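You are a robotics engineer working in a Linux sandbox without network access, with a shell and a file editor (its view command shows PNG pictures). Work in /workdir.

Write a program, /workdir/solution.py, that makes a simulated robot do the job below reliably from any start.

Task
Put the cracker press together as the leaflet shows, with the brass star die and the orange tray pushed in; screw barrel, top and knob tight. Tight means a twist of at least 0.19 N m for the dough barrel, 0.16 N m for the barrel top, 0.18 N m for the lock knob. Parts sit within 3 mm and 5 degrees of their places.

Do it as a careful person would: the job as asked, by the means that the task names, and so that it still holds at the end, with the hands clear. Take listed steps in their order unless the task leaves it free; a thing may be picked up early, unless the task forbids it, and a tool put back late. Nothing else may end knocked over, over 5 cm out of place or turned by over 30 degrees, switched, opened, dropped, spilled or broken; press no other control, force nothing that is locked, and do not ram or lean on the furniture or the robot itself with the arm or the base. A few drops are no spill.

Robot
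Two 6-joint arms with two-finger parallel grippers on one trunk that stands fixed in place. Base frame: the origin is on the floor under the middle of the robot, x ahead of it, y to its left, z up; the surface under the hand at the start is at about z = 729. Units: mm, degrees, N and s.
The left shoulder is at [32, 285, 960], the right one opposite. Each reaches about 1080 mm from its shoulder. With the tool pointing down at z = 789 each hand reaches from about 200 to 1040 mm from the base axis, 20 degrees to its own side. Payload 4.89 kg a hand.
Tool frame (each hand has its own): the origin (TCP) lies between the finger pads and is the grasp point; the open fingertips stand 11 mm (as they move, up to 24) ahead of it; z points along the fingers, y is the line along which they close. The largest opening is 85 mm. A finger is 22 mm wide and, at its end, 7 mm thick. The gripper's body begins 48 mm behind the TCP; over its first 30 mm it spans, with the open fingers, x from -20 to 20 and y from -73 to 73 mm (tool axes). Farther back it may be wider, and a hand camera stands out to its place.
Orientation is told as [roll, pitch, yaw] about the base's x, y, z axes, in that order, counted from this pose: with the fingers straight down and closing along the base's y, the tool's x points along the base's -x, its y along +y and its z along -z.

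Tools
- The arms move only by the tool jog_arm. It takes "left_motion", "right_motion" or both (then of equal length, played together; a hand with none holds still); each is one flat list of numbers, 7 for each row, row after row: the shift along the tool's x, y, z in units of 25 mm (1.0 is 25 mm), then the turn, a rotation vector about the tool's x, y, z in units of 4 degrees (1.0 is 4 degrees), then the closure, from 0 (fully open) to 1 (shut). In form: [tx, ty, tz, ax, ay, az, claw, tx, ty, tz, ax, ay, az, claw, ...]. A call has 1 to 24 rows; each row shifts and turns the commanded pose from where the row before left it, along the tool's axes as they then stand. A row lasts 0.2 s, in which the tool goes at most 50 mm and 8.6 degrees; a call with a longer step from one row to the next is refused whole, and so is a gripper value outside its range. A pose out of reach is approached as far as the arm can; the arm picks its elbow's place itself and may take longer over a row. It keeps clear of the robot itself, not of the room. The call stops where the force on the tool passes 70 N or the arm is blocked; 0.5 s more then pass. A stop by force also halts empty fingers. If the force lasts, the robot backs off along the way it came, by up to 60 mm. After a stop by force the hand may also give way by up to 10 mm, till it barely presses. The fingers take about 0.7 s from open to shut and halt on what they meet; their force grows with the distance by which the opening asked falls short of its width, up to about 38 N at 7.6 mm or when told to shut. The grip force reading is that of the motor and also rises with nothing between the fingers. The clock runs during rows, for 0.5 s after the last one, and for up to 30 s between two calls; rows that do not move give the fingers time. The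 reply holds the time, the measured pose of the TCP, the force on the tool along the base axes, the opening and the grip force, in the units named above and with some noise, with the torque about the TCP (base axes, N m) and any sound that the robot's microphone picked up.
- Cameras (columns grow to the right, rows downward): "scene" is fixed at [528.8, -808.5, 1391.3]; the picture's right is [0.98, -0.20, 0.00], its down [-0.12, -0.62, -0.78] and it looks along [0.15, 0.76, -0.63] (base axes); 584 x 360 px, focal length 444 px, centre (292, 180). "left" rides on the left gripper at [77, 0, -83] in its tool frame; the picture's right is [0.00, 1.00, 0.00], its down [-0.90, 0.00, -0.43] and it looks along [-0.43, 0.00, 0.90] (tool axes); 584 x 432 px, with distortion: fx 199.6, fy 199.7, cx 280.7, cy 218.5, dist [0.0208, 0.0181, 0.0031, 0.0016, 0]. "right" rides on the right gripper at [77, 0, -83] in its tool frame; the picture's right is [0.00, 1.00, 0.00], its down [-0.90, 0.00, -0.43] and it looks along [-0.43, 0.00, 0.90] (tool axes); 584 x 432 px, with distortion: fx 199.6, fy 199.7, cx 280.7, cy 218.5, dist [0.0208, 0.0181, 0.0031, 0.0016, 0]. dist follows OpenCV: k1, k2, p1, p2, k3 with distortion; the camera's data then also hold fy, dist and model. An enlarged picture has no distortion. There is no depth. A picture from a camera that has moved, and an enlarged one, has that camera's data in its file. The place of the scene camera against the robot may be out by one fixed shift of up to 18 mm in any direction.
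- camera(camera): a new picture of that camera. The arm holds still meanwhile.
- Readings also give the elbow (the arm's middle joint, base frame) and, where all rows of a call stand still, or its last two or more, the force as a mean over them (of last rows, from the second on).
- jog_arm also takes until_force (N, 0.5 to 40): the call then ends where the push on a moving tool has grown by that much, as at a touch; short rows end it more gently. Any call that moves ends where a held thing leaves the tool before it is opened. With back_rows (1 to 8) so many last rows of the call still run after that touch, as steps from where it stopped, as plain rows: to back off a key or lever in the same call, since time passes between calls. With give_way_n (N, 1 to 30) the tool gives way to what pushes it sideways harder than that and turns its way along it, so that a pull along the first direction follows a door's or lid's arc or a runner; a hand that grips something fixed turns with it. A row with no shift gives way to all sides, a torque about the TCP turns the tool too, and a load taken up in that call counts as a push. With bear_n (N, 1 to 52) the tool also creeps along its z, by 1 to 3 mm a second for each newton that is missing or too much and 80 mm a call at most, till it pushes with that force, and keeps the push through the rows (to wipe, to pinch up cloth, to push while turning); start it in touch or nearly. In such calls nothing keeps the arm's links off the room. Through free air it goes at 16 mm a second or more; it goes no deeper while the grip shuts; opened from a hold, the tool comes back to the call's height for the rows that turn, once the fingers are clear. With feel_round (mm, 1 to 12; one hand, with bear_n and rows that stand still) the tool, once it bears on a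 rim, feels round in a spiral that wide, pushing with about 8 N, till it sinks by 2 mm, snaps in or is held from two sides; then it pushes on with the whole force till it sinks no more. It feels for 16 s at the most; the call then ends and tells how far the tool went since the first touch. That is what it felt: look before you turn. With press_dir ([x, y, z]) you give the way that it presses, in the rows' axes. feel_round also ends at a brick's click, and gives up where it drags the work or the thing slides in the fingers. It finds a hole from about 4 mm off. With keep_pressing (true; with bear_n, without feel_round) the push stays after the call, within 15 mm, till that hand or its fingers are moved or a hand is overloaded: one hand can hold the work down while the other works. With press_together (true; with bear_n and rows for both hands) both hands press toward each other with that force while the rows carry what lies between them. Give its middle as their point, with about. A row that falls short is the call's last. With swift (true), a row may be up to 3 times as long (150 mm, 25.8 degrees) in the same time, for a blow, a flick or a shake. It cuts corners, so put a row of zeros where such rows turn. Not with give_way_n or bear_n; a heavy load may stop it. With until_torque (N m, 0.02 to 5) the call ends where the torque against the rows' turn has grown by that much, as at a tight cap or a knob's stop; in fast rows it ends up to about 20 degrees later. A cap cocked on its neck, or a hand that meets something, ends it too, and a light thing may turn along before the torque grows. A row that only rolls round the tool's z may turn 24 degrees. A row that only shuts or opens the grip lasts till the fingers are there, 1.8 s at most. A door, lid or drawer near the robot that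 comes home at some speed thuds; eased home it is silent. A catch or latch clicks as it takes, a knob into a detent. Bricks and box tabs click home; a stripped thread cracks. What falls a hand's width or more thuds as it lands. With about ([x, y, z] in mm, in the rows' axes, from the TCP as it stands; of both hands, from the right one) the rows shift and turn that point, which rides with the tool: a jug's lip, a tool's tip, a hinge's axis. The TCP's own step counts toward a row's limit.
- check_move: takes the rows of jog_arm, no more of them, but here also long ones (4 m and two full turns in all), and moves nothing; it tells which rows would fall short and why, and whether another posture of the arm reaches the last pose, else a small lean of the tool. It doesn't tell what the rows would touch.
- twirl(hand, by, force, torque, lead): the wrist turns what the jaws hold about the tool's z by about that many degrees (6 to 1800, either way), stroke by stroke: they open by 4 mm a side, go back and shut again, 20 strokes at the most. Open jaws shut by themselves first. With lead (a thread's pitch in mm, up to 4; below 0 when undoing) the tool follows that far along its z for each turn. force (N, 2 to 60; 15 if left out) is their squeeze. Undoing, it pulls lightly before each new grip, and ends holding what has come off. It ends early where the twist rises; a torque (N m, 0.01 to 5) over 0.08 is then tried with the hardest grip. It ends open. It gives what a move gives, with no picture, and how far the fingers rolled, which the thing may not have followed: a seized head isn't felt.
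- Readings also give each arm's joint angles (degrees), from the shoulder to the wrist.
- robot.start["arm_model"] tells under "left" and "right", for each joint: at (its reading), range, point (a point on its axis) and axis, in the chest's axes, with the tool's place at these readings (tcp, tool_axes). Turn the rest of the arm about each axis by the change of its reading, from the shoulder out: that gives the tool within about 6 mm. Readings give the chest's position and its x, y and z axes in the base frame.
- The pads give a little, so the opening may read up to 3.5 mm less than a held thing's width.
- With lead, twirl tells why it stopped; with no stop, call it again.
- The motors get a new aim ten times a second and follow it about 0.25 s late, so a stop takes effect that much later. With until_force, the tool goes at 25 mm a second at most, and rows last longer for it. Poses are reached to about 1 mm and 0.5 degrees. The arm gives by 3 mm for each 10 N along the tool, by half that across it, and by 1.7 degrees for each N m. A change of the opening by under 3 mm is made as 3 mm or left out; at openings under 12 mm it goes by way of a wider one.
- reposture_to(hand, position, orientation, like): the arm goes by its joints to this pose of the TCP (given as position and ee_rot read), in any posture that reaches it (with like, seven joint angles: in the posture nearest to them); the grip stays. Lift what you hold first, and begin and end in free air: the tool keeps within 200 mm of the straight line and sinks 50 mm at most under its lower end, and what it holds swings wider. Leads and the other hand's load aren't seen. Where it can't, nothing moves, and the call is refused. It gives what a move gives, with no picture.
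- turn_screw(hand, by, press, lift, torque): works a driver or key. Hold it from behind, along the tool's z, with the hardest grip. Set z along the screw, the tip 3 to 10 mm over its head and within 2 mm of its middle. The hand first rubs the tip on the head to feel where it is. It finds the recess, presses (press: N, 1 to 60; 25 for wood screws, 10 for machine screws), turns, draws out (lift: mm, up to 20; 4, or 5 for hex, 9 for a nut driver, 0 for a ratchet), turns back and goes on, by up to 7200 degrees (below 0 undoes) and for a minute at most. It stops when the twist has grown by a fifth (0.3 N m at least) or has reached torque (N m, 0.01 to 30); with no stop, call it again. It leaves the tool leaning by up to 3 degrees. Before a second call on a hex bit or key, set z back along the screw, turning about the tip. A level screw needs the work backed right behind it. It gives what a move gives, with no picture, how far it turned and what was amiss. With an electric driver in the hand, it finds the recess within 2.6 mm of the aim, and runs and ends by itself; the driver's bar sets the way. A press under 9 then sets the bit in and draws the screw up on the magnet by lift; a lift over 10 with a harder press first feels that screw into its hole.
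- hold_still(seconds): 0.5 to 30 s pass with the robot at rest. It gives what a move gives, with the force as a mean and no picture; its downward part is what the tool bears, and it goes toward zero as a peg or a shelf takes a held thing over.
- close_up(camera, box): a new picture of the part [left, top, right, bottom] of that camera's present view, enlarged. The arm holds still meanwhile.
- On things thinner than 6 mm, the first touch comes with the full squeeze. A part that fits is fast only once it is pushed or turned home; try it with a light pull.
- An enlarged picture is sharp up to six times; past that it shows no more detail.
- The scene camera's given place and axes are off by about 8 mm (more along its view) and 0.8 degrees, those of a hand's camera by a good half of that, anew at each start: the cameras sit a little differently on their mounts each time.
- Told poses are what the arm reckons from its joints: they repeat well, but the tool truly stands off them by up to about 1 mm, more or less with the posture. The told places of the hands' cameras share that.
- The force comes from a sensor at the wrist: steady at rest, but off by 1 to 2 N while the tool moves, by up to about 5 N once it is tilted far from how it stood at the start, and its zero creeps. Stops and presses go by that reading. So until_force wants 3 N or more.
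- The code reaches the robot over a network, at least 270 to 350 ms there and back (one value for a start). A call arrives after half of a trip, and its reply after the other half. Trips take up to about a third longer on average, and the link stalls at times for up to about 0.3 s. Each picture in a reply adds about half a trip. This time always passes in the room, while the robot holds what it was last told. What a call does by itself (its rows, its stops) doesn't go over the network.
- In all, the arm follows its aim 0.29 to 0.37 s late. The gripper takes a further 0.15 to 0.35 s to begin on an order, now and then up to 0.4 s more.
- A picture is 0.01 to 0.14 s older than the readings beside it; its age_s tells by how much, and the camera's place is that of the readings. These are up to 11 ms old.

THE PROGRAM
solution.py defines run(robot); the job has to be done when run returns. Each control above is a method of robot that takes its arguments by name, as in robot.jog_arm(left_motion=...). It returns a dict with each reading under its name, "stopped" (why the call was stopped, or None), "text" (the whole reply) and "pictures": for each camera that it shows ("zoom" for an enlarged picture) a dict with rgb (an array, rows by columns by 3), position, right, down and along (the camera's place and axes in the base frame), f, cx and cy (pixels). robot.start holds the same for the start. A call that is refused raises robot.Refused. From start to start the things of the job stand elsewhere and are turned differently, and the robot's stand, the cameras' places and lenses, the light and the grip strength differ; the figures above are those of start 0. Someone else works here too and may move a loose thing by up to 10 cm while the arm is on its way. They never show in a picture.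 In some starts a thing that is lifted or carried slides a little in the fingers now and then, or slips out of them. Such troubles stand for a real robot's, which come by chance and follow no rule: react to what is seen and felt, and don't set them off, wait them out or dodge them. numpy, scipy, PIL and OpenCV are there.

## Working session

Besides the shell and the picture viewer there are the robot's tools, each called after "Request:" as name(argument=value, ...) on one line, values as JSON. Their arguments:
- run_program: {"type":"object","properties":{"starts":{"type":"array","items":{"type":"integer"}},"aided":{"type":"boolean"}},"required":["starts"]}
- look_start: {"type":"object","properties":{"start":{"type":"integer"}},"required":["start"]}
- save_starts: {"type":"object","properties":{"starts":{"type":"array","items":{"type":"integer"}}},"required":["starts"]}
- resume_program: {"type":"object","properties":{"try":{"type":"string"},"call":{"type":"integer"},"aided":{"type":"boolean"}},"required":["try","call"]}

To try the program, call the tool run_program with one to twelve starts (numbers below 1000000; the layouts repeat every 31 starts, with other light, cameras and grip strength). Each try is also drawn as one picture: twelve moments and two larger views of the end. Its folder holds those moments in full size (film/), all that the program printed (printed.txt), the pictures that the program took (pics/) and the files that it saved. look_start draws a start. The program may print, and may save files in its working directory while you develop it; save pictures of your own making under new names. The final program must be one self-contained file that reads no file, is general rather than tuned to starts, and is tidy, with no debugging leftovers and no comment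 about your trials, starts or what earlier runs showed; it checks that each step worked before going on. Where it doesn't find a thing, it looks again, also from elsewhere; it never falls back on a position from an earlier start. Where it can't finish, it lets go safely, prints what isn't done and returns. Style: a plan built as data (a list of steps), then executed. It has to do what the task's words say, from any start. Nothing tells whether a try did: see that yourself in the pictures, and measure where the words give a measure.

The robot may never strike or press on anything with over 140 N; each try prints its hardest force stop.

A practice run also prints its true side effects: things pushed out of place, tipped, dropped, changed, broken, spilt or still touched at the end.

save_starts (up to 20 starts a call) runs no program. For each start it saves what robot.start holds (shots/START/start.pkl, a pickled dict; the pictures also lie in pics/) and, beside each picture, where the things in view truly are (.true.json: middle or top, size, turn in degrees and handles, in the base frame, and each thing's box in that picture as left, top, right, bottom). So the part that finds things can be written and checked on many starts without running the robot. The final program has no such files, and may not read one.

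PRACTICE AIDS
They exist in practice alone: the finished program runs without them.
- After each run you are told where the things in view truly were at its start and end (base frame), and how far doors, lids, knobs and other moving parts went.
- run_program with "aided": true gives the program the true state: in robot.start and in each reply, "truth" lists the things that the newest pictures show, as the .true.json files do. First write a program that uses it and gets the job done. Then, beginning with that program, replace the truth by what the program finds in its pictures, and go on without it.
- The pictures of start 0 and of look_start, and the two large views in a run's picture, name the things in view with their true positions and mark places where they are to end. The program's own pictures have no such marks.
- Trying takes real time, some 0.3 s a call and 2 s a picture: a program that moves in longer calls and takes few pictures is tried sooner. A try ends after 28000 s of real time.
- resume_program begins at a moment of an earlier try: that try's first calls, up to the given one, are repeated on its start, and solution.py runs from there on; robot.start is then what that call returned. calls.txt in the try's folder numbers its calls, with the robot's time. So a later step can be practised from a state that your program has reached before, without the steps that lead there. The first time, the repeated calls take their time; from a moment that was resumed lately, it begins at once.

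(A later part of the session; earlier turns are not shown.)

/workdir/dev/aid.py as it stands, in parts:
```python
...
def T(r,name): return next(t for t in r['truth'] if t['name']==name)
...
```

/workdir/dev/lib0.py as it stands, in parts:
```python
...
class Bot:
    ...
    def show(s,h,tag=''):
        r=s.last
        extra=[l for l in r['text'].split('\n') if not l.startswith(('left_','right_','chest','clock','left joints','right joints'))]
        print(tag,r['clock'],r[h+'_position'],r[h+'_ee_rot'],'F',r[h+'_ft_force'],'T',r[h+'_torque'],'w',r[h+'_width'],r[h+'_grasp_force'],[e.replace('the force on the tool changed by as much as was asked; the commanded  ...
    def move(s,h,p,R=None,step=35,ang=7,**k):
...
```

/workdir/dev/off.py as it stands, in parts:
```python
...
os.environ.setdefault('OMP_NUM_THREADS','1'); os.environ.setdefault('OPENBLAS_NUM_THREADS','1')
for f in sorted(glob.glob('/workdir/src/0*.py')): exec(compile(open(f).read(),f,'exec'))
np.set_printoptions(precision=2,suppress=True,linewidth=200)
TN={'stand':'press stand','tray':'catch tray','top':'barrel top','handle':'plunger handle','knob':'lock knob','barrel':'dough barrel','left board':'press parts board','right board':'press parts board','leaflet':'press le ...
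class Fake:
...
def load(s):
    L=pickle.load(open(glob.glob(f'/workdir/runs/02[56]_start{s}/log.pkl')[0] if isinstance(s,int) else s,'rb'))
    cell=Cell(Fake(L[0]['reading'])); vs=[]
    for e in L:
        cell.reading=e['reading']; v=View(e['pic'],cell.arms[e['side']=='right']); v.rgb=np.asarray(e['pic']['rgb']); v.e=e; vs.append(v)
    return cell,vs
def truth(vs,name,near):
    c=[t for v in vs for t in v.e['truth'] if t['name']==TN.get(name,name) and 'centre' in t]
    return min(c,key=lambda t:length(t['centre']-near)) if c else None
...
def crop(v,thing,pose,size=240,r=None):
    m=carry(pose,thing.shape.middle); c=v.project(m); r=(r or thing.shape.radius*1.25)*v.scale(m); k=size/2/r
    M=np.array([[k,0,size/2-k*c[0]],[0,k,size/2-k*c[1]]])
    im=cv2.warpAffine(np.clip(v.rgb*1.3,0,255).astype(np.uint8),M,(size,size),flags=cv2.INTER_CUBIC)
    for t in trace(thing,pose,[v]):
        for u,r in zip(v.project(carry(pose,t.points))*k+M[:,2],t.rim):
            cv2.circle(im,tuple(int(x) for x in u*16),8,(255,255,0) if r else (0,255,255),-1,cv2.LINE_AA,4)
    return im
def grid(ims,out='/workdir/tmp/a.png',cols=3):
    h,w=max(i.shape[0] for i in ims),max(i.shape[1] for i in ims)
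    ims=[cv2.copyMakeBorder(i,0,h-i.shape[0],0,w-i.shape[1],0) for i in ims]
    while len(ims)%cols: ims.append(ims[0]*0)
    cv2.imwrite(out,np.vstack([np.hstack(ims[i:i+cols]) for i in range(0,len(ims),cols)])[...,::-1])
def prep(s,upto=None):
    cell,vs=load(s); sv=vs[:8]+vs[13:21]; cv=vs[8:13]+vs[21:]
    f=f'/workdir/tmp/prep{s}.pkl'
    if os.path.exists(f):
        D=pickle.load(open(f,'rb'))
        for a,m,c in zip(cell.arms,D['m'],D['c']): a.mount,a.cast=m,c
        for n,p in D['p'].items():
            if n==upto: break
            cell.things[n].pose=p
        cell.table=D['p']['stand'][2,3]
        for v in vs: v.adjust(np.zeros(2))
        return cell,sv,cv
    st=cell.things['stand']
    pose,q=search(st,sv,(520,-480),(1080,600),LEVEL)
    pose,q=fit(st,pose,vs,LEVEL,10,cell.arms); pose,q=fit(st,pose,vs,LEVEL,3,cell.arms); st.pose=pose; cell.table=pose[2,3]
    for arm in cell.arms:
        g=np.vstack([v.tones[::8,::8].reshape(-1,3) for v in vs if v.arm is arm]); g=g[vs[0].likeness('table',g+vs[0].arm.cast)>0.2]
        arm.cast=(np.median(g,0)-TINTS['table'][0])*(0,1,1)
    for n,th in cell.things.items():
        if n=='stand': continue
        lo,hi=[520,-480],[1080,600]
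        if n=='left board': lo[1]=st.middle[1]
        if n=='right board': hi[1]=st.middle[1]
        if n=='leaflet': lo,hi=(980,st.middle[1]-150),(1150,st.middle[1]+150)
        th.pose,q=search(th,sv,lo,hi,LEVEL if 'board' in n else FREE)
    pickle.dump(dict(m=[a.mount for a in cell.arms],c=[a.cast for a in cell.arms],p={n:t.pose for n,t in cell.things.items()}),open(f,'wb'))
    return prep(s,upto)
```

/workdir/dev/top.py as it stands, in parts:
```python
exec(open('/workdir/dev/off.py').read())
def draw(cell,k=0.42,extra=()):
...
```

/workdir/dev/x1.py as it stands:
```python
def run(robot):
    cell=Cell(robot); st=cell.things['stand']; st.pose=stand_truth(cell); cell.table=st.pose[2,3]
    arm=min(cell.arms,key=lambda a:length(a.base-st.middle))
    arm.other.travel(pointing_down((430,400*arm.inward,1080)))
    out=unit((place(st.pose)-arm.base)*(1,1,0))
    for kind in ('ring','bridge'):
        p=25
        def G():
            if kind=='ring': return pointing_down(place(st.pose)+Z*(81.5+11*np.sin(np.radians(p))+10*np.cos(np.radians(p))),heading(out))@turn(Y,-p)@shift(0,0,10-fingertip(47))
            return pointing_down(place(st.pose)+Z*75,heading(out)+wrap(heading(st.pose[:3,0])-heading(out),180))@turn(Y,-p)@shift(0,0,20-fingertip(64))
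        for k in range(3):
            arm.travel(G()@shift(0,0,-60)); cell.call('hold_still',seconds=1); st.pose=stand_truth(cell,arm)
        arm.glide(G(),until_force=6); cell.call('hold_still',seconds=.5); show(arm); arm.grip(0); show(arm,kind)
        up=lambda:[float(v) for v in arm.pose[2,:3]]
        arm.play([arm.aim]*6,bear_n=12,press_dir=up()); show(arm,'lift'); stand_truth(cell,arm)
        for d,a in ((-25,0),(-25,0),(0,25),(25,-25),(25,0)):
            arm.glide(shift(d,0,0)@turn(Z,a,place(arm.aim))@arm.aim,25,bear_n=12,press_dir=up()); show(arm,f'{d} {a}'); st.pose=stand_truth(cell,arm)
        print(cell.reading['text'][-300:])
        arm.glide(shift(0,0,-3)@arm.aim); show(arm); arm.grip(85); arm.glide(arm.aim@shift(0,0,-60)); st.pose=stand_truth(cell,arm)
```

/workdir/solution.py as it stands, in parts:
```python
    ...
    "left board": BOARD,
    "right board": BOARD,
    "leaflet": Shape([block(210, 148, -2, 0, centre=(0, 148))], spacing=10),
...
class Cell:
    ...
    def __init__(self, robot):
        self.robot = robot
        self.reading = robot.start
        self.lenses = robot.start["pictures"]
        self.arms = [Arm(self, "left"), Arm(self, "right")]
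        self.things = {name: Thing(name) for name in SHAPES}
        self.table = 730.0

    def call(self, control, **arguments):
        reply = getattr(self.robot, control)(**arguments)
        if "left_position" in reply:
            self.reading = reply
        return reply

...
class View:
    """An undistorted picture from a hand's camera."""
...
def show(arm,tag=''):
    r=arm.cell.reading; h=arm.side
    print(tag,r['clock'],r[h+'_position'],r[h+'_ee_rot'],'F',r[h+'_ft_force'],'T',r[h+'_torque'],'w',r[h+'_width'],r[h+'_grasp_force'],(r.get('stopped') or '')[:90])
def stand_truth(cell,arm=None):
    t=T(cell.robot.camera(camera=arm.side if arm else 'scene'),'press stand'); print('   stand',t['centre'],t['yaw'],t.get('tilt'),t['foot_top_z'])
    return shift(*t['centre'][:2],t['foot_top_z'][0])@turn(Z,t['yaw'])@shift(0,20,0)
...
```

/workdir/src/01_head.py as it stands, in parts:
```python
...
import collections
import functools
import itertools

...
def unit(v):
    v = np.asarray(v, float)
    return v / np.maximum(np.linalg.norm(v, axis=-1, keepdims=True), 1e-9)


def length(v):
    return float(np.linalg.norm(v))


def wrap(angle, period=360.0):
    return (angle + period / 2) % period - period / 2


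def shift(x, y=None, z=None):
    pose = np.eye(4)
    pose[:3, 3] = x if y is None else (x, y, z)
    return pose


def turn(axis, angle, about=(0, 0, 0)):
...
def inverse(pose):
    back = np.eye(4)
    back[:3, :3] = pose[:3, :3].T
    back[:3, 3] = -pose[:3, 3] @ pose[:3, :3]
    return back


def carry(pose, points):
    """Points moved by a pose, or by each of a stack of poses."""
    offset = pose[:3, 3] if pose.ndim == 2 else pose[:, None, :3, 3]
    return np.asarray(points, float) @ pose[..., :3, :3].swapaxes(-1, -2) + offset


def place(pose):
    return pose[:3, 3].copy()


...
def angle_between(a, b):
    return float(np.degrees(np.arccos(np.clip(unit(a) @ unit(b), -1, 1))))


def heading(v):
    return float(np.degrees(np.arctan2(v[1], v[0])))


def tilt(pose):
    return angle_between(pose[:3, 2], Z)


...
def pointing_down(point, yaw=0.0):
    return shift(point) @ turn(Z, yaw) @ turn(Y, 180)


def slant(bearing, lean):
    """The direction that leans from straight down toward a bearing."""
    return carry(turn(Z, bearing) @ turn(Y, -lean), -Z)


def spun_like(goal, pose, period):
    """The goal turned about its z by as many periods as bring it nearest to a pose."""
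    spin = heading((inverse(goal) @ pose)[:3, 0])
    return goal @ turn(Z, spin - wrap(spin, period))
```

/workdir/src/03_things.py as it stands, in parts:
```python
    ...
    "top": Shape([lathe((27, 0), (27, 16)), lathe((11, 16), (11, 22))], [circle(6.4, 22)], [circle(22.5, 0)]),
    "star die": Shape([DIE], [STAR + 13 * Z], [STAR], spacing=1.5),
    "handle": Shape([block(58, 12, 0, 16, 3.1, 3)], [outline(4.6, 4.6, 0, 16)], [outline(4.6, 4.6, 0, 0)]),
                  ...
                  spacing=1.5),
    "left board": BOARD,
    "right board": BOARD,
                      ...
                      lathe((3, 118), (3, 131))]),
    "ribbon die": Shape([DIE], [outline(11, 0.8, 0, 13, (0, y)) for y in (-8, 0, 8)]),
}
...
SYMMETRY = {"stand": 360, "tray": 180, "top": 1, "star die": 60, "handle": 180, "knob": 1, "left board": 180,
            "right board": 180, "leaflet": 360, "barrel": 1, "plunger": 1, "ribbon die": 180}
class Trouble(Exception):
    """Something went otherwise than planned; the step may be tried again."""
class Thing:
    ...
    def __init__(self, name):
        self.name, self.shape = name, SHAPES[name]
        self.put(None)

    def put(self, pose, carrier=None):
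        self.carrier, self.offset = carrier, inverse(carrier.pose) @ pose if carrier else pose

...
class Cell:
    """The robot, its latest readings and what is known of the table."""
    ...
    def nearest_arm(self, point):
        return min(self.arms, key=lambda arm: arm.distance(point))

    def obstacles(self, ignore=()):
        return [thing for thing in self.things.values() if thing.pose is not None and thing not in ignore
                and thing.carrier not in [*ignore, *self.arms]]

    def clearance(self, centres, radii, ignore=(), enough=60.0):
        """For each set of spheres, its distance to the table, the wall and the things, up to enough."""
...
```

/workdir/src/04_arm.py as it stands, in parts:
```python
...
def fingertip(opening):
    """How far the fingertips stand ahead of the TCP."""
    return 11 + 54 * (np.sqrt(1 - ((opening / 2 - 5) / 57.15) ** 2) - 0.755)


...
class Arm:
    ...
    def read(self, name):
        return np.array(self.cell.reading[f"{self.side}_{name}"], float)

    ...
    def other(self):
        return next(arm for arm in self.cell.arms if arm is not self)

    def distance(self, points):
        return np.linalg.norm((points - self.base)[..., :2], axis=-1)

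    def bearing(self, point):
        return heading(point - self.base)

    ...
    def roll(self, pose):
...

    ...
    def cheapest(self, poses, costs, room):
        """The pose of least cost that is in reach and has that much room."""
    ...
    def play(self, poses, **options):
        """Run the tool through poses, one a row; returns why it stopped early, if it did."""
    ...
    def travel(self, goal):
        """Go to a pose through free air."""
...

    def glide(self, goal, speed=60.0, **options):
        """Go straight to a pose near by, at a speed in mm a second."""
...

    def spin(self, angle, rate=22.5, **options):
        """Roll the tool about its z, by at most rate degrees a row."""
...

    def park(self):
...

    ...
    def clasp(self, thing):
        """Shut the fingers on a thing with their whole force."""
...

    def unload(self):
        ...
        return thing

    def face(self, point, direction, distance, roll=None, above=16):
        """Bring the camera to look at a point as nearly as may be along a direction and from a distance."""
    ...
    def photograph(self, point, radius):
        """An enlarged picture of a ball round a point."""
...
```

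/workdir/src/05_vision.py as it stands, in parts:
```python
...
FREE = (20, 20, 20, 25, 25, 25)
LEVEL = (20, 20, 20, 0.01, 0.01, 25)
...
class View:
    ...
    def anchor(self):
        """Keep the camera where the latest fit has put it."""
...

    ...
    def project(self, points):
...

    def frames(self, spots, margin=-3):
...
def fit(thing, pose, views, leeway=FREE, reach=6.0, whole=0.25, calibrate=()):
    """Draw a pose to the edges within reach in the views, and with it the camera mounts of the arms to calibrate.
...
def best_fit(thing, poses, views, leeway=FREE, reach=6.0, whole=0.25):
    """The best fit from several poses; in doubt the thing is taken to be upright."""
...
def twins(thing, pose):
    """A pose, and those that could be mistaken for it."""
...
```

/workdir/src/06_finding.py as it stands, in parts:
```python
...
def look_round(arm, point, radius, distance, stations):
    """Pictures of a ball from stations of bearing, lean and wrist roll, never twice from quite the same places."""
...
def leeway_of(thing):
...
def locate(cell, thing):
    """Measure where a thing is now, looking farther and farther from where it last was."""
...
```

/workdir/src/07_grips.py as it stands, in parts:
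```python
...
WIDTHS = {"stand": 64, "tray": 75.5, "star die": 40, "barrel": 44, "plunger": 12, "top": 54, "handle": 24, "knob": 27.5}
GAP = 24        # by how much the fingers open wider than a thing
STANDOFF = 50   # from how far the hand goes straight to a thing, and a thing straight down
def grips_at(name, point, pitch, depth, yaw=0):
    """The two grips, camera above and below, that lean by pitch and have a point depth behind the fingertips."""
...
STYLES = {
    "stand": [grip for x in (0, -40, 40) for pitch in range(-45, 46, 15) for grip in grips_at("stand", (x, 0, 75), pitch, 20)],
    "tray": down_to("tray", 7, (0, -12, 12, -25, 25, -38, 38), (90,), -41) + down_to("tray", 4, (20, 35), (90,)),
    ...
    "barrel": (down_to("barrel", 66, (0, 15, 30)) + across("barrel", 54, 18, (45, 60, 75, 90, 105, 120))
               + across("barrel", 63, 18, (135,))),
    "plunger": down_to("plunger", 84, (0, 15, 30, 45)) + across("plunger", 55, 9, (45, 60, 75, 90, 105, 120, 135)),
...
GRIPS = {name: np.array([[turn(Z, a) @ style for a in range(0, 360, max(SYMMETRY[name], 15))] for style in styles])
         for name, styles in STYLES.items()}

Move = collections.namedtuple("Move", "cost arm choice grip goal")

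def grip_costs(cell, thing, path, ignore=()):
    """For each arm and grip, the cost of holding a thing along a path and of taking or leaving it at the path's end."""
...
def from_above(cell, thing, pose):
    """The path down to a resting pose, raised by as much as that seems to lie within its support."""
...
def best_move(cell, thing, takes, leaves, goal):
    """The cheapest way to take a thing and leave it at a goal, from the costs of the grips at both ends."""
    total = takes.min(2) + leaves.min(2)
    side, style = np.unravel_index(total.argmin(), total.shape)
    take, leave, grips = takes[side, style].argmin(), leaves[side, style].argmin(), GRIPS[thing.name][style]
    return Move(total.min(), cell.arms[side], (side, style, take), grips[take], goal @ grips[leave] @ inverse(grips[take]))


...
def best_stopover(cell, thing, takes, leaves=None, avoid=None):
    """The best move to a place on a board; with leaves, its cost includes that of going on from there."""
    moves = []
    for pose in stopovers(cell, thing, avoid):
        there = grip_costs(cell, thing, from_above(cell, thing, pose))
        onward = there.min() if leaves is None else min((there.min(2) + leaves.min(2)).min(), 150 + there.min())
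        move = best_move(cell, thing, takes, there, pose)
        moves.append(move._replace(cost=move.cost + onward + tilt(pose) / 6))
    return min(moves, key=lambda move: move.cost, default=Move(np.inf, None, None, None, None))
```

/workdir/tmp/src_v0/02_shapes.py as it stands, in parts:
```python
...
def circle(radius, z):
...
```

```bash
cd /workdir && sed -i 's/for pitch in range(-45, 46, 15)/for pitch in range(-39, 40, 13)/; s/across("barrel", 63, 18, (135,))/across("barrel", 63, 13, (135,))/' src/07_grips.py && sed -i 's/^SLIDING = .*/SHIFTING = (3, 3, 3, 0.01, 0.01, 0.01)/' src/05_vision.py && sed -i 's/        self.name, self.shape = name, SHAPES\[name\]/        self.name, self.shape, self.views = name, SHAPES[name], []/' src/03_things.py
cat > src/08_handling.py <<'E'

# ---------------------------------------------------------------- handling


def reach_for(arm, goal):
    """Go straight to a gripping pose, feeling for anything in the way."""
    if arm.glide(goal, 25, until_force=5):
        if length(place(arm.pose) - place(goal)) > 5:
            raise Trouble(f"the {arm.side} hand met something on its way")
        arm.glide(arm.aim @ shift(0, 0, -3))


def take(move, thing):
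    """Grip a thing that was just located, after a last look at it."""
    arm = move.arm
    if not np.isfinite(move.cost):
        raise Trouble(f"there is no way to grip the {thing.name}")
    arm.other.park()
    arm.grip(WIDTHS[thing.name] + GAP)
    arm.travel(thing.pose @ move.grip @ shift(0, 0, -STANDOFF))
    view = arm.photograph(thing.middle, thing.shape.radius + 10)
    pose, quality = fit(thing, thing.pose, [view], SHIFTING, 3)
    if quality < 0.8 * CREDIBLE or length(place(pose) - place(thing.pose)) > 5:
        raise Trouble(f"the {thing.name} is no longer where it was")
    for earlier in thing.views:
        earlier.doubt = 2
    thing.put(fit(thing, thing.pose, [*thing.views, view], leeway_of(thing), 2.5)[0])
    reach_for(arm, thing.pose @ move.grip)
    arm.clasp(thing)


def pick_up(move, thing):
    take(move, thing)
    move.arm.load = thing
    thing.put(thing.pose, move.arm)
    move.arm.glide(shift(0, 0, STANDOFF) @ move.arm.aim, 30)


def let_go(arm):
    if arm.load:
        arm.unload()
    arm.grip(arm.read("width") + GAP)
    arm.glide(arm.aim @ shift(0, 0, -STANDOFF))


def measure_load(arm, views):
    """Note how a thing now sits in the fingers."""
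    thing, hand = arm.load, arm.pose
    pose, quality = fit(thing, thing.pose, views, (4, 4, 4, 4, 4, 4), 4)
    if quality < 1.2 * CREDIBLE:
        pivot = (0, 0, fingertip(arm.span) - 8)
        slid = [hand @ turn(Y, angle, pivot) @ shift(0, 0, out) @ thing.offset for angle in (0, -12, 12, -25, 25) for out in (0, 5)]
        pose, quality = best_fit(thing, [pose, *slid], views)
    if quality < 0.7 * CREDIBLE:
        raise Trouble(f"the {thing.name} cannot be made out in the fingers")
    thing.put(pose, arm)


def hand_for(thing, goal):
    """The pose of the hand that brings what it holds to a goal."""
    return spun_like(goal, thing.pose, SYMMETRY[thing.name]) @ inverse(thing.offset)


def set_down(move):
    arm, thing = move.arm, move.arm.load
    arm.travel(shift(0, 0, STANDOFF) @ move.goal @ inverse(thing.offset))
    with contextlib.suppress(Trouble):
        measure_load(arm, [arm.photograph(thing.middle, thing.shape.radius + 10)])
    hand = hand_for(thing, move.goal)
    if not arm.glide(shift(0, 0, 10) @ hand, 25, until_force=4):
        arm.glide(shift(0, 0, -10) @ hand, 6, until_force=3.5)
    let_go(arm)


def put_aside(cell, thing, avoid):
    locate(cell, thing)
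    move = best_stopover(cell, thing, grip_costs(cell, thing, from_above(cell, thing, thing.pose)), avoid=avoid)
    pick_up(move, thing)
    set_down(move)


# ------------------------------------------------------------------- stand

SCREWING_REACH = 860   # from an arm's base to the press's axis
RUNWAY = -109          # where the tray is set down before it is pushed in


def blockers(cell, shape, poses, margin, ignore=()):
    """The things that a shape would come too near to in any of some poses."""
    backs = np.array([inverse(pose) for pose in poses])
    return [thing for thing in cell.obstacles([cell.stand, *ignore])
            if shape.distance(carry(backs @ thing.pose, thing.shape.points[::3])).min() < margin]


def ways_to_slide(cell):
    """Ways to slide the stand within reach over the bare table, each with its cost; first of all, to leave it."""
    stand, base = cell.stand, cell.stand.shape.solids[0]
    fixed = np.vstack([carry(thing.pose, thing.shape.points) for thing in [*cell.boards, cell.things["leaflet"]]])
    fixed = fixed[fixed[:, 2] < cell.table + 20]
    room = min(base.distance(carry(inverse(stand.pose), fixed)).min() - 1, 10)
    edge = min(fixed[:, 0].min() - 20, carry(stand.pose, base.corners)[:, 0].min())
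    steps = itertools.product(range(-260, 81, 20), range(-120, 121, 15), range(-105, 106, 15))
    for cost, x, y, angle in sorted((np.hypot(x, y) / 10 + abs(angle) / 3, x, y, angle) for x, y, angle in steps):
        axis = carry(shift(x, y, 0) @ turn(Z, angle, stand.middle), place(stand.pose))
        if cell.nearest_arm(axis).distance(axis) < SCREWING_REACH - (30 if cost else 0):
            way = [shift(k * x, k * y, 0) @ turn(Z, k * angle, stand.middle) @ stand.pose for k in np.arange(1, 7) / 6]
            if (carry(way[-1], base.corners)[:, 0].min() >= edge
                    and all(base.distance(carry(inverse(pose), fixed)).min() > room for pose in reversed(way))):
                yield cost, way


def plan_slide(cell):
    """The best way to a place where the press can be put together, and the parts to clear away first."""
    stand, tray = cell.stand, cell.things["tray"]
    now, least, best = stand.pose, np.inf, None
    for cost, way in ways_to_slide(cell):
        if cost >= least:
            break
        clutter = blockers(cell, stand.shape, way, 12, cell.boards) if cost else []
        if tray.carrier is not stand:
            clutter += blockers(cell, tray.shape, [way[-1] @ shift(0, RUNWAY, 12)], 18, [tray, *cell.boards])
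            stand.put(way[-1])
            strain = grip_costs(cell, tray, path_of(cell, tray), clutter).min()
            stand.put(now)
            cost += 0 if strain < (8 if cost else 16) else np.inf
        cost += sum(12 if thing.name in FITTINGS else np.inf for thing in clutter)
        if cost < least:
            least, best = cost, (way, clutter)
    if best is None:
        raise Trouble("there is no place for the stand within reach")
    return best


def slide_stand(cell, way):
    """Take the stand by its bridge and slide it along a way as far as one grip allows, easing its weight."""
    stand = cell.stand
    takes = grip_costs(cell, stand, [stand.pose])
    moves = [best_move(cell, stand, takes, grip_costs(cell, stand, way[:k + 1]), pose) for k, pose in enumerate(way)
             if angle_between(pose[:3, 0], stand.pose[:3, 0]) < 50]
    move = min(enumerate(moves), key=lambda pair: pair[1].cost - 20 * pair[0])[1]
    take(move, stand)
    easing = {"bear_n": 9, "press_dir": move.arm.pose[2, :3].tolist()}
    move.arm.play([move.arm.aim] * 4, **easing)
    move.arm.glide(move.goal @ inverse(stand.pose) @ move.arm.aim, 30, **easing)
    let_go(move.arm)
    stand.put(move.goal)


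def position_stand(cell):
    """See to it that the stand is where the arms can work on it."""
    for _ in range(10):
        locate(cell, cell.stand)
        way, clutter = plan_slide(cell)
        if clutter:
            put_aside(cell, clutter[0], carry(way[-1], (0, RUNWAY, 0)))
        elif np.allclose(way[-1], cell.stand.pose):
            return
        else:
            slide_stand(cell, way)
    raise Trouble("the stand does not go where it should")

E
cat > src/09_mounting.py <<'E'

# ---------------------------------------------------------------- mounting

# What each part is lined up with, and its way in as (y, z) in the stand's frame.
Fitting = collections.namedtuple("Fitting", "base path")
FITTINGS = {
    "tray": Fitting("stand", [(RUNWAY, 105), (RUNWAY, 28), (RUNWAY, 12), (-18.5, 12)]),
    "star die": Fitting("stand", [(0, 130), (0, 104), (0, 88)]),
    "barrel": Fitting("stand", [(0, 140), (0, 113), (0, 85.4)]),
    "plunger": Fitting("barrel", [(0, 215), (0, 194), (0, 101)]),
    "top": Fitting("barrel", [(0, 255), (0, 242), (0, 173.3)]),
    "handle": Fitting("top", [(0, 255), (0, 242), (0, 205)]),
    "knob": Fitting("top", [(0, 255), (0, 242), (0, 227)]),
}


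def path_of(cell, part):
    """The poses of a part on its way in; the handle is turned like the square shank, one end toward the free arm."""
    frame = cell.stand.pose
    if part.name == "handle":
        helper = cell.nearest_arm(place(frame)).other
        handy = turn(Z, helper.bearing(place(frame)) + 10 * helper.inward)
        shank = spun_like(cell.things["plunger"].pose, handy, 90)
        frame = shift(place(frame)) @ turn(Z, heading(shank[:3, 0]))
    return [frame @ shift(0, y, z) for y, z in FITTINGS[part.name].path]


def joint_of(cell, part):
    """The middle and radius of a ball round a part and the top of what it is lined up with."""
    base = cell.things[FITTINGS[part.name].base]
    points = np.vstack([carry(part.pose, part.shape.skin), carry(base.pose, circle(40, base.shape.height - 20))])
    middle = (points.min(0) + points.max(0)) / 2
    return middle, np.linalg.norm(points - middle, axis=1).max() + 6


def anchor_views(cell, part, views):
    """Tie views to what a part is lined up with, so that the cameras' errors drop out between the two."""
    base = cell.things[FITTINGS[part.name].base]
    for view in views[1:]:
        view.doubt = 2
    pose, quality = fit(base, base.pose, views, SHIFTING, 4, 0.12)
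    if quality < 0.8 * CREDIBLE:
        raise Trouble("the stand is no longer where it was")
    cell.stand.put(shift(place(pose) - place(base.pose)) @ cell.stand.pose)
    for view in views:
        view.anchor()


def sight(arm):
    """Measure the part in a hand against the press, from both hands' cameras."""
    views = [camera.photograph(*joint_of(arm.cell, arm.load)) for camera in (arm, arm.other)]
    anchor_views(arm.cell, arm.load, views)
    measure_load(arm, views)


def watch(arm, point):
    """Bring the other hand's camera to where it sees past this hand's fingers, from the side."""
    ahead, fingers = arm.other.bearing(point), heading(arm.pose[:3, 1])
    aside = min(range(-50, 51, 10), key=lambda a: abs(abs(wrap(ahead + a - fingers, 180)) - 40) + 0.2 * abs(a))
    arm.other.face(point, slant(ahead + aside, 65), 290)


def is_at(part, goal, within=2.0):
    error = inverse(spun_like(goal, part.pose, 1 if part.name == "star die" else SYMMETRY[part.name])) @ part.pose
    return length(place(error)) < within and tilt(error) < 2 * within and abs(heading(error[:3, 0])) < 4 * within


def lower(arm, goal):
    """Lower a part onto its seat, feeling for the opening where it meets a rim."""
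    def short():
        return arm.load.pose[2, 3] - goal[2, 3]

    pressing = {"bear_n": 8, "press_dir": (-arm.pose[2, :3]).tolist()}
    for _ in range(3):
        arm.glide(shift(0, 0, -short() - 3) @ arm.aim, 9, until_force=4)
        arm.play([arm.aim] * 5, **pressing)
        if short() < 2:
            return
        arm.play([arm.aim] * 3, feel_round=3, **pressing)


def slide_in(arm, runway, goal):
    """Set the tray on the stand's base and push it in between the rails, up to the stop."""
    arm.glide(shift(0, 0, -3) @ hand_for(arm.load, runway), 8, until_force=4)
    arm.glide(shift(0, 0, 1) @ arm.aim)
    way = (place(goal) - place(arm.load.pose)) * (1, 1, 0)
    if not arm.glide(shift(way - 8 * unit(way)) @ arm.aim, 25, until_force=8):
        arm.glide(shift(11 * unit(way)) @ arm.aim, 6, until_force=5)


def insert(move):
    """Bring the part in hand to its place on the press and leave it there."""
    arm, cell, part = move.arm, move.arm.cell, move.arm.load
    path = path_of(cell, part)
    arm.travel(path[0] @ inverse(path[-1]) @ move.goal @ inverse(part.offset))
    watch(arm, place(path[1]))
    sight(arm)
    for _ in range(3):
        arm.glide(hand_for(part, path_of(cell, part)[1]), 25, until_force=6)
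        sight(arm)
        path = path_of(cell, part)
        arm.glide(shift(0, 0, -6) @ hand_for(part, path[1]), 15)
        (slide_in if part.name == "tray" else lower)(arm, *path[2:])
        sight(arm)
        if is_at(part, path_of(cell, part)[-1], 2.5):
            return let_go(arm)
        withdraw(arm)
    raise Trouble(f"the {part.name} does not go in")


def withdraw(arm):
    """Take the part in hand back out of the press, if it is in it."""
    path = path_of(arm.cell, arm.load)
    for outer, inner in reversed(list(zip(path[1:], path[2:]))):
        way, along = place(outer) - place(arm.load.pose), unit(place(outer) - place(inner))
        if way @ along > 0 and length(np.cross(way, along)) < 25:
            arm.glide(shift(way @ along * along) @ arm.aim, 25, until_force=15)


def confirm(cell, part, goal):
    """Look at a part from two sides and note that it is on the press, if it sits at a pose in the stand's frame."""
    part.put(spun_like(cell.stand.pose @ goal, part.pose, SYMMETRY[part.name]))
    middle, radius = joint_of(cell, part)
    views = look_round(cell.nearest_arm(middle), middle, radius, 220 + radius, [(-40, 50), (40, 50)])
    anchor_views(cell, part, views)
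    pose, quality = fit(part, part.pose, views, FREE, 4, 0.15)
    part.put(pose)
    if quality < 0.7 * CREDIBLE or not is_at(part, cell.stand.pose @ goal):
        raise Trouble(f"the {part.name} does not sit in its place")
    part.put(spun_like(cell.stand.pose @ goal, pose, 1), cell.stand)


def fetch(cell, part):
    """Pick a part up in a grip that can mount it, first setting it down anew where no such grip can be had."""
    path = path_of(cell, part)
    leaves = grip_costs(cell, part, path)
    for _ in range(4):
        takes = grip_costs(cell, part, from_above(cell, part, part.pose))
        move = best_move(cell, part, takes, leaves, path[-1])
        detour = best_stopover(cell, part, takes, leaves) if move.cost > 40 else move
        if detour.cost + 25 > move.cost:
            pick_up(move, part)
            return move
        pick_up(detour, part)
        set_down(detour)
        locate(cell, part)
    raise Trouble(f"the {part.name} cannot be brought into a fitting grip")


def mount(cell, name):
    part = cell.things[name]
    position_stand(cell)
    locate(cell, part)
    if not is_at(part, path_of(cell, part)[-1], 2.5):
        insert(fetch(cell, part))
    confirm(cell, part, inverse(cell.stand.pose) @ path_of(cell, part)[-1])


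def find_shank(cell):
    """Measure how the plunger's square shank is turned."""
    plunger = cell.things["plunger"]
    position_stand(cell)
    shank = carry(plunger.pose, (0, 0, 111))
    views = look_round(cell.nearest_arm(shank), shank, 30, 200, [(-35, 60), (0, 60), (35, 60)])
    pose, quality = best_fit(plunger, [plunger.pose @ turn(Z, a) for a in range(0, 90, 15)], views, LEVEL, 2, 0.1)
    if quality < 0.8 * CREDIBLE:
        raise Trouble("the plunger's shank is not to be seen")
    plunger.put(spun_like(plunger.pose, pose, 1), cell.stand)


# ---------------------------------------------------------------- screwing

# The twist that counts as tight, the part's height then, and the height of the fingertips that turn it.
Thread = collections.namedtuple("Thread", "tight height tips")
THREADS = {"barrel": Thread(0.19, 81.4, 146), "top": Thread(0.16, 169.4, 172), "knob": Thread(0.18, 221, 225.5)}


class Wrench:
    """A hand that stands on the press's axis and turns one of its parts; turns and twists count clockwise."""

    def __init__(self, cell, part):
        position_stand(cell)
        self.part, self.arm = part, cell.nearest_arm(part.middle)
        self.opening = WIDTHS[part.name] + 13
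        self.arm.grip(self.opening)
        height = THREADS[part.name].tips + fingertip(WIDTHS[part.name])
        self.centre = carry(cell.stand.pose, height * Z)
        self.arm.travel(shift(0, 0, 45) @ self.upright(70))
        views = [self.arm.photograph(part.middle, part.shape.radius + 10)]
        self.arm.spin(-180)
        views.append(self.arm.photograph(part.middle, part.shape.radius + 10))
        pose, quality = fit(part, part.pose, views, SHIFTING, 3)
        if quality < 0.8 * CREDIBLE:
            raise Trouble(f"the {part.name} is no longer where it was")
        self.centre[:2] = carry(pose, part.shape.middle)[:2]
        reach_for(self.arm, self.upright(-110))
        self.zero = 0

    def upright(self, roll):
        pose = pointing_down(self.centre)
        return pose @ turn(Z, roll - self.arm.roll(pose))

    def leeway(self):
        return 160 - self.arm.roll(self.arm.aim)

    def regrip(self, roll=-160):
        arm = self.arm
        arm.grip(self.opening)
        arm.spin(roll - arm.roll(arm.aim))
        arm.glide(self.upright(roll))
        self.zero += self.twist()
        arm.clasp(self.part)

    def twist(self):
        self.arm.play([self.arm.aim] * 3)
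        return self.arm.read("torque")[2] - self.zero

    def run_down(self):
        """Turn the part, stroke by stroke, until it begins to resist."""
        for _ in range(12):
            self.regrip()
            while self.leeway() > 20:
                if self.arm.spin(self.leeway(), 15, bear_n=4, until_torque=0.09) and self.twist() > 0.09:
                    return
        raise Trouble(f"the thread of the {self.part.name} does not take")

    def draw_up(self):
        """Tighten the part until, in a fresh grip, it resists with well over the twist that counts as tight."""
        tight = THREADS[self.part.name].tight
        for _ in range(6):
            self.regrip()
            self.arm.spin(6, 1, until_torque=tight + 0.1)
            twist = self.twist()
            if twist > tight + 0.06:
                return
            while twist < tight + 0.11 and self.leeway() > 20:
                self.arm.spin(15, 2, until_torque=float(tight + 0.14 - twist))
                twist = self.twist()
        raise Trouble(f"the {self.part.name} does not get tight")


def tighten(cell, name):
    wrench = Wrench(cell, cell.things[name])
    wrench.run_down()
    wrench.draw_up()
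    let_go(wrench.arm)
    confirm(cell, wrench.part, shift(0, 0, THREADS[name].height))


def steady_handle(arm):
    """Close a hand loosely round one end of the handle, so that the plunger cannot turn."""
    handle = arm.cell.things["handle"]
    poses = np.array([handle.pose @ turn(Z, end) @ grip for pitch in (70, 64, 58) for end in (0, 180)
                      for grip in grips_at("handle", (-42, 0, 8), -pitch, 0)[:1]])
    arm.grip(WIDTHS["handle"] + GAP)
    goal = arm.cheapest(poses, np.arange(len(poses)), 3)
    if goal is None:
        raise Trouble("the free hand cannot get at the handle")
    arm.travel(goal @ shift(0, 0, -STANDOFF))
    reach_for(arm, goal)
    arm.grip(WIDTHS["handle"] + 4)


def lock_knob(cell):
    """Tighten the knob against the other hand, with the handle in the middle of its play on the shank."""
    wrench = Wrench(cell, cell.things["knob"])
    helper = wrench.arm.other
    steady_handle(helper)
    wrench.run_down()
    wrench.regrip(-100)
    wrench.arm.spin(-45, 8)
    helper.glide(turn(Z, -9, wrench.centre) @ helper.aim, 10)
    wrench.arm.spin(120, 3, until_torque=0.14)
    wrench.draw_up()
    let_go(wrench.arm)
    let_go(helper)
    confirm(cell, wrench.part, shift(0, 0, THREADS["knob"].height))


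def align_handle(cell):
    """Turn the handle by its knob until it lies along the bridge."""
    handle = cell.things["handle"]
    for _ in range(4):
        views = look_round(cell.nearest_arm(handle.middle), handle.middle, 75, 260, [(-40, 35), (40, 35)])
        pose, quality = best_fit(handle, [handle.pose @ turn(Z, a) for a in range(-30, 31, 10)], views, LEVEL)
        if quality < CREDIBLE:
            position_stand(cell)
            continue
        handle.put(spun_like(handle.pose, pose, 0.1), cell.stand)
        askew = wrap(heading(handle.offset[:3, 0]), 180)
        if abs(askew) < 2:
            return
        wrench = Wrench(cell, cell.things["knob"])
        wrench.regrip(-60)
        wrench.arm.spin(askew, 3, until_torque=0.12)
        handle.put(handle.pose @ turn(Z, -60 - wrench.arm.roll(wrench.arm.pose)), cell.stand)
        let_go(wrench.arm)
    raise Trouble("the handle does not turn into line with the bridge")

E
cat > src/10_plan.py <<'E'

# -------------------------------------------------------------------- plan

PLAN = [
    ("survey the table", survey),
    ("slide the tray in", mount, "tray"),
    ("lay the star die in the ring", mount, "star die"),
    ("set the barrel on the ring", mount, "barrel"),
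    ("screw the barrel tight", tighten, "barrel"),
    ("put the plunger in the barrel", mount, "plunger"),
    ("set the top on the barrel", mount, "top"),
    ("screw the top tight", tighten, "top"),
    ("find how the shank is turned", find_shank),
    ("put the handle on the shank", mount, "handle"),
    ("set the knob on the stud", mount, "knob"),
    ("screw the knob tight", lock_knob),
    ("turn the handle along the bridge", align_handle),
]
ATTEMPTS = 6


def free_hands(cell):
    """Set down whatever is held, open the hands and take them away from the work."""
    for arm in sorted(cell.arms, key=lambda arm: arm.load is not None):
        with contextlib.suppress(Trouble, cell.robot.Refused):
            if arm.load:
                withdraw(arm)
                put_back(arm)
        with contextlib.suppress(Trouble, cell.robot.Refused):
            if not arm.load and arm.clearance(arm.pose[None])[0] < 25:
                let_go(arm)
            arm.park()


def carry_out(cell, title, action, *arguments):
    """Try a step until it has worked; tells whether it did."""
    for _ in range(ATTEMPTS):
        try:
            action(cell, *arguments)
            return True
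        except (Trouble, cell.robot.Refused) as trouble:
            print(f"{title}: {trouble}")
            free_hands(cell)
    return False


def run(robot):
    cell = Cell(robot)
    left = list(itertools.dropwhile(lambda step: carry_out(cell, *step), PLAN))
    free_hands(cell)
    print("Not done: " + "; ".join(step[0] for step in left) if left else "The press is assembled.")
E
python - <<'E'
def sub(f,a,b,n=1):
    s=open(f).read(); assert a in s,(f,a); open(f,'w').write(s.replace(a,b,n))
sub('src/01_head.py','import functools\n','import contextlib\nimport functools\n')
sub('src/08_handling.py','''def put_aside(''','''def put_back(arm):
    """Set what a hand holds down on a board."""
    thing, grips = arm.load, GRIPS[arm.load.name]
    unlike = np.abs((thing.offset @ grips - np.eye(4)) * (1, 1, 1, 0.02)).sum((2, 3))
    takes = np.array([np.where((unlike == unlike.min()) & (each is arm), 0, np.inf) for each in arm.cell.arms])
    move = best_stopover(arm.cell, thing, takes)
    if not np.isfinite(move.cost):
        raise Trouble(f"there is no place to set the {thing.name} down")
    set_down(move)


def put_aside(''')
sub('src/07_grips.py','"cost arm choice grip goal"','"cost arm grip goal"')
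sub('src/07_grips.py',' (side, style, take), grips[take]',' grips[take]')
sub('src/07_grips.py','Move(np.inf, None, None, None, None)','Move(np.inf, None, None, None)')
sub('dev/off.py',"/workdir/src/0*.py","/workdir/src/[01]*.py")
sub('dev/off.py',"cell.things[n].pose=p","cell.things[n].put(p)")
E
cat > dev/p1.py <<'E'
# offline planner test on the surveyed layouts
exec(open('/workdir/dev/off.py').read())
for s in map(int,sys.argv[1:]):
    cell,sv,cv=prep(s+93); cell.left_wall=max(520,cell.things['left board'].middle[1]+370); T=cell.things; st=cell.stand
    if s==8: T['ribbon die'].put(None)
    t0=time.time(); out=[]
    for k in range(8):
        way,cl=plan_slide(cell)
        if cl:
            th=cl[0]; m=best_stopover(cell,th,grip_costs(cell,th,from_above(cell,th,th.pose)),avoid=carry(way[-1],(0,RUNWAY,0))); out.append(f'aside {th.name} {m.cost:.0f}'); th.put(m.goal)
        elif np.allclose(way[-1],st.pose): break
        else:
            takes=grip_costs(cell,st,[st.pose])
            moves=[best_move(cell,st,takes,grip_costs(cell,st,way[:k+1]),p) for k,p in enumerate(way) if angle_between(p[:3,0],st.pose[:3,0])<50]
            m=min(enumerate(moves),key=lambda p:p[1].cost-20*p[0])[1]
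            out.append(f'slide {(place(m.goal)-place(st.pose))[:2].round()} {wrap(heading(m.goal[:3,0])-heading(st.pose[:3,0])):.0f} c{m.cost:.0f}'); st.put(m.goal)
    out.append(f'({time.time()-t0:.0f}s) d={[int(a.distance(place(st.pose))) for a in cell.arms]}')
    for n in FITTINGS:
        p=T[n]; path=path_of(cell,p); leaves=grip_costs(cell,p,path); o=n
        for k in range(4):
            takes=grip_costs(cell,p,from_above(cell,p,p.pose)); m=best_move(cell,p,takes,leaves,path[-1])
            d=best_stopover(cell,p,takes,leaves) if m.cost>40 else m
            f=lambda m:f' {m.arm.side[0]}{angle_between(m.grip[:3,2],-Z):.0f}/{m.cost:.0f}'
            if d.cost+25>m.cost: o+=f(m); break
            if d.cost==np.inf: o+=' FAIL'; break
            o+=f(d)+f'>t{tilt(d.goal):.0f}'; p.put(d.goal)
        p.put(path[-1] if n not in THREADS else st.pose@shift(0,0,THREADS[n].height),st); out.append(o)
    print(s,' | '.join(out),f'{time.time()-t0:.0f}s',flush=True)
E
(python dev/p1.py 0 1 2 3 4 5 6 7 > tmp/a.txt 2>&1 & python dev/p1.py 8 9 10 11 12 13 14 15 > tmp/b.txt 2>&1; wait); cat tmp/a.txt tmp/b.txt
```

```text
0 slide [-60.   0.] 0 c2 | (0s) d=[919, 812] | tray l0/18 | star die l24/11 | barrel r60/28 | plunger r15/6 | top r0/7 | handle r15/7 | knob r15/7 1s
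1 slide [-160.   50.] -15 c4 | (2s) d=[731, 880] | tray l0/9 | star die l12/9 | barrel r75/37 | plunger l0/4 | top l15/8 | handle l0/5 | knob r15/8 2s
2 slide [-160.    0.] 0 c3 | (1s) d=[801, 744] | tray l0/16>t0 r0/13 | star die l0/6 | barrel r60/24 | plunger l105/177>t97 l45/30>t0 r0/4 | top r0/6 | handle r0/6 | knob FAIL 2s
3 (0s) d=[854, 904] | tray l12/13>t0 r12/8 | star die l12/7 | barrel r45/21 | plunger l15/6 | top l15/7 | handle r30/13 | knob r15/12 1s
4 slide [-40.   0.] 0 c2 | (0s) d=[825, 913] | tray l0/6 | star die l0/6 | barrel r45/20 | plunger l15/6 | top l15/8 | handle l15/7 | knob r30/12 1s
5 slide [-80.  15.] 0 c2 | (0s) d=[831, 733] | tray r38/28 | star die r0/6 | barrel r45/21 | plunger l15/9 | top r0/6 | handle r0/6 | knob r0/5 1s
6 (0s) d=[917, 835] | tray l12/9 | star die r12/7 | barrel r60/25 | plunger l30/12 | top r15/6 | handle r15/10 | knob r15/7 0s
7 slide [-140.   45.] 0 c12 | (0s) d=[831, 818] | tray l12/7 | star die l12/9 | barrel r120/49>t94 r45/23 | plunger l30/12 | top r15/8 | handle r15/8 | knob r15/7 1s
8 (0s) d=[807, 1007] | tray l0/7 | star die l12/7 | barrel r45/21 | plunger l45/35>t0 l0/6 | top l15/5 | handle l0/6 | knob l0/6 1s
9 (0s) d=[836, 786] | tray l0/7 | star die l0/6 | barrel r60/28 | plunger l15/6 | top r0/6 | handle r0/5 | knob r0/5 0s
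10 slide [-100.   30.] 0 c10 | (0s) d=[823, 884] | tray l12/7 | star die l0/6 | barrel r60/25 | plunger l30/12 | top r15/8 | handle l15/7 | knob l15/7 1s
11 (0s) d=[853, 975] | tray l0/7 | star die l12/7 | barrel r45/23 | plunger l105/178>t97 l45/31>t0 l15/6 | top l15/8 | handle l15/9 | knob r45/14 1s
12 (0s) d=[824, 1024] | tray l0/10 | star die l0/6 | barrel r105/43>t94 l45/23 | plunger l15/6 | top l30/10 | handle l15/8 | knob l30/10 1s
13 (0s) d=[857, 920] | tray l0/7 | star die l12/7 | barrel r120/56>t94 r45/23 | plunger l120/184>t97 l45/31>t0 l15/6 | top r30/13 | handle l15/8 | knob r30/13 2s
14 slide [-75.  -1.] 15 c2 | (1s) d=[760, 721] | tray l0/7 | star die l0/6 | barrel r60/26 | plunger l0/4 | top r0/6 | handle r0/6 | knob l0/5 2s
15 (0s) d=[916, 818] | tray l12/7 | star die r0/6 | barrel r60/25 | plunger l30/12 | top r15/6 | handle r15/11 | knob r15/7 0s
```

```bash
cd /workdir && python - <<'E'
exec(open('dev/off.py').read())
cell,sv,cv=prep(95); k=cell.things['knob']; print(k.pose, tilt(k.pose), truth(sv+cv,'knob',k.middle))
for p in twins(k,k.pose):
    q=fit(k,p,sv); print(q[0][:3,2],q[0][:3,3],q[1])
    k.put(q[0]); c=grip_costs(cell,k,from_above(cell,k,k.pose)); print(c.min(2))
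vs=[v for v in sv if v.frames(v.project(k.middle))]
grid([crop(v,k,k.pose,240,40) for v in vs],cols=5)
E
```

```text
[[  -0.21   -0.74   -0.64  897.37]
 [  -0.97    0.22    0.07 -237.49]
 [   0.09    0.64   -0.76  740.68]
 [   0.      0.      0.      1.  ]] 139.65499903033663 {'name': 'lock knob', 'centre': [893.0, -237.0, 733.0], 'size': [28.0, 28.0, 17.0], 'yaw': 113.0, 'tilt': 41, 'foot_top_z': [713.0, 752.0]}
[-0.64  0.08 -0.76] [ 897.38 -237.53  740.68] 0.5550263231575193
[[ inf  inf  inf  inf  inf  inf  inf  inf  inf  inf]
 [ inf  inf  inf  inf  inf  inf  inf  inf 3.6  4.15]]
[ 0.63 -0.12  0.77] [ 886.43 -235.93  727.88] 0.6252476267129845
[[  inf   inf   inf   inf   inf   inf   inf   inf   inf   inf]
 [  inf   inf   inf   inf   inf 13.4   5.62  3.44   inf   inf]]
```

View /workdir/tmp/a.png

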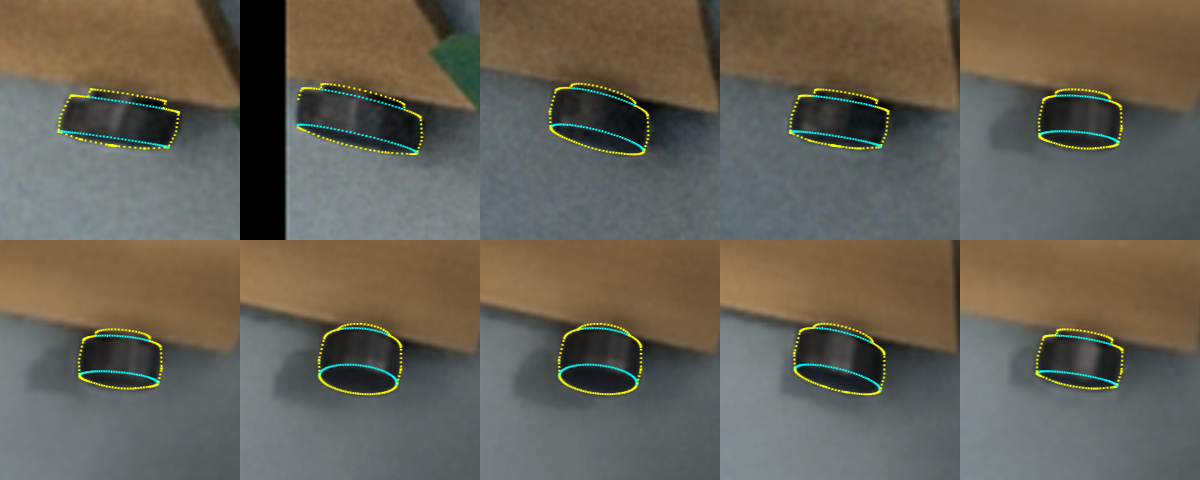

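```bash
cd /workdir && cat > dev/wrap.py <<'E'

# ======== development wrapper
import pickle,time,base64,traceback,sys
np.set_printoptions(precision=1,suppress=True,linewidth=200)
TN={'stand':'press stand','tray':'catch tray','top':'barrel top','handle':'plunger handle','knob':'lock knob','barrel':'dough barrel','left board':'press parts board','right board':'press parts board','leaflet':'press leaflet'}
class D: n=0; f=open('log.txt','w'); truth={}; views=[]; states={}; cell=None; fits=[]
def L(*a): print(*a,file=D.f,flush=True)
def state(cell):
    ref=lambda c:None if c is None else getattr(c,'side',None) or c.name
    return dict(n=D.n,table=cell.table,wall=cell.left_wall,things={n:(t.offset,ref(t.carrier)) for n,t in cell.things.items()},arms=[dict(mount=a.mount,cast=a.cast,opening=a.opening,aim=a.aim) for a in cell.arms],reading={k:v for k,v in cell.reading.items() if k not in('pictures','truth','text')})
_call=Cell.call
def call(self,control,**k):
    r=_call(self,control,**k); D.n+=1
    for t in r.get('truth') or []:
        if 'centre' in t and 'board' not in t['name']: D.truth[t['name']]=dict(t,n=D.n)
    for h in('left','right'):
        if h+'_motion' in k:
            o={a:(round(b,2) if isinstance(b,float) else b) for a,b in k.items() if 'motion' not in a and a!='press_dir'}
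            ex=[l for l in r['text'].split('\n') if not l.startswith(('left_','right_','chest','clock','left joints','right joints'))]
            ex=' '.join(ex).replace('the force on the tool changed by as much as was asked','TOUCH').split('; the commanded')[0]
            fr=[f.name for f in traceback.extract_stack(limit=7)[:-1] if f.name not in('play','inner')][-2:]
            p=np.array(r[h+'_position'])-(0,0,self.table)
            L(D.n,f"{r['clock']:.0f}s",h[0],'.'.join(fr),len(k[h+'_motion'])//7,p,np.array(r[h+'_ee_rot']),'F',np.array(r[h+'_ft_force']),'Tz',r[h+'_torque'][2],'w',r[h+'_width'],*o.values(),ex[:200])
    return r
Cell.call=call
_vi=View.__init__
def vi(self,picture,arm):
    _vi(self,picture,arm); self.id=len(D.views); self.n=D.n
    D.views.append(dict(side=arm.side,state=state(arm.cell),truth=dict(D.truth),pic=dict(picture,rgb=cv2.imencode('.jpg',np.asarray(picture['rgb'])[...,::-1],[1,96,cv2.IMWRITE_JPEG_SAMPLING_FACTOR,cv2.IMWRITE_JPEG_SAMPLING_FACTOR_444])[1])))
View.__init__=vi
def tell(tag,thing,pose,q,views,args=None):
    if pose is None: return L('   #',tag,thing.name,'none')
    t=D.truth.get(TN.get(thing.name,thing.name)); m=carry(pose,thing.shape.middle); s=''
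    if t and t['n']>=min(v.n for v in views): s=f"err {m-t['centre']} true tilt {t.get('tilt')} yaw {t.get('yaw')}"
    D.fits.append(dict(tag=tag,name=thing.name,pose=pose,q=q,views=[(v.id,v.camera) for v in views],args=args))
    L(f'   #{len(D.fits)-1}',tag,thing.name,f'q {q:.2f}',m-(0,0,D.cell.table),f'tilt {tilt(pose):.1f} yaw {heading(pose[:3,0]):.1f}',s)
def logged(f):
    def inner(thing,pose,views,*a,**k):
        r=f(thing,pose,views,*a,**k); c=sys._getframe(1).f_code.co_name
        if c not in('best_fit','search','<listcomp>'): tell(c,thing,*r,views,(pose,a))
        return r
    return inner
fit,best_fit=logged(fit),logged(best_fit)
_search=search
def search(thing,views,*a,**k):
    r=_search(thing,views,*a,**k); tell('search',thing,*r,views); return r
_co=carry_out
def carry_out(cell,title,*a):
    D.cell=cell; i=[s[0] for s in PLAN0].index(title)
    if RESUME and not D.states:
        S=pickle.loads(base64.b64decode(RESUME)); D.n=S['n']; cell.table,cell.left_wall=S['table'],S['wall']
        for n,(o,c) in S['things'].items(): cell.things[n].offset=o; cell.things[n].carrier=cell.things[c] if c else None
        for arm,d in zip(cell.arms,S['arms']): arm.__dict__.update(d)
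    D.states[i]=state(cell); L('==',i,title,D.n,f'cpu {time.process_time():.0f}')
    try: return _co(cell,title,*a)
    finally: pickle.dump(dict(views=D.views,states=D.states,fits=D.fits),open('dev.pkl','wb'))
_fh=free_hands
def free_hands(cell):
    L('!!',sys.exc_info()[1]); _fh(cell)
PLAN0=PLAN
E
cat > dev/mk.py <<'E'
# mk.py [run first_step] [last_step]
import sys,glob,pickle,base64
src=''.join(open(f).read() for f in sorted(glob.glob('/workdir/src/[01]*.py')))
a=sys.argv[1:]
if a==['final']: open('/workdir/solution.py','w').write(src); sys.exit()
extra=''
if a and a[-1].endswith('.py'): extra=open(a.pop()).read()
res=None;first=0
if len(a)>=2:
    first=int(a[1]); S=pickle.load(open(f'/workdir/runs/{a[0]}/dev.pkl','rb'))['states'][first]; res=base64.b64encode(pickle.dumps(S)); print('resume',a[0],'call',S['n']); a=a[2:]
last=int(a[0])+1 if a else None
open('/workdir/solution.py','w').write(src+open('/workdir/dev/wrap.py').read()+f'RESUME={res!r}\nPLAN=PLAN[{first}:{last}]\n'+extra)
E
python dev/mk.py && python -m pyflakes solution.py 2>&1 | head; python -c "compile(open('solution.py').read(),'s','exec')"
```

```text
python3.13: No module named pyflakes
```

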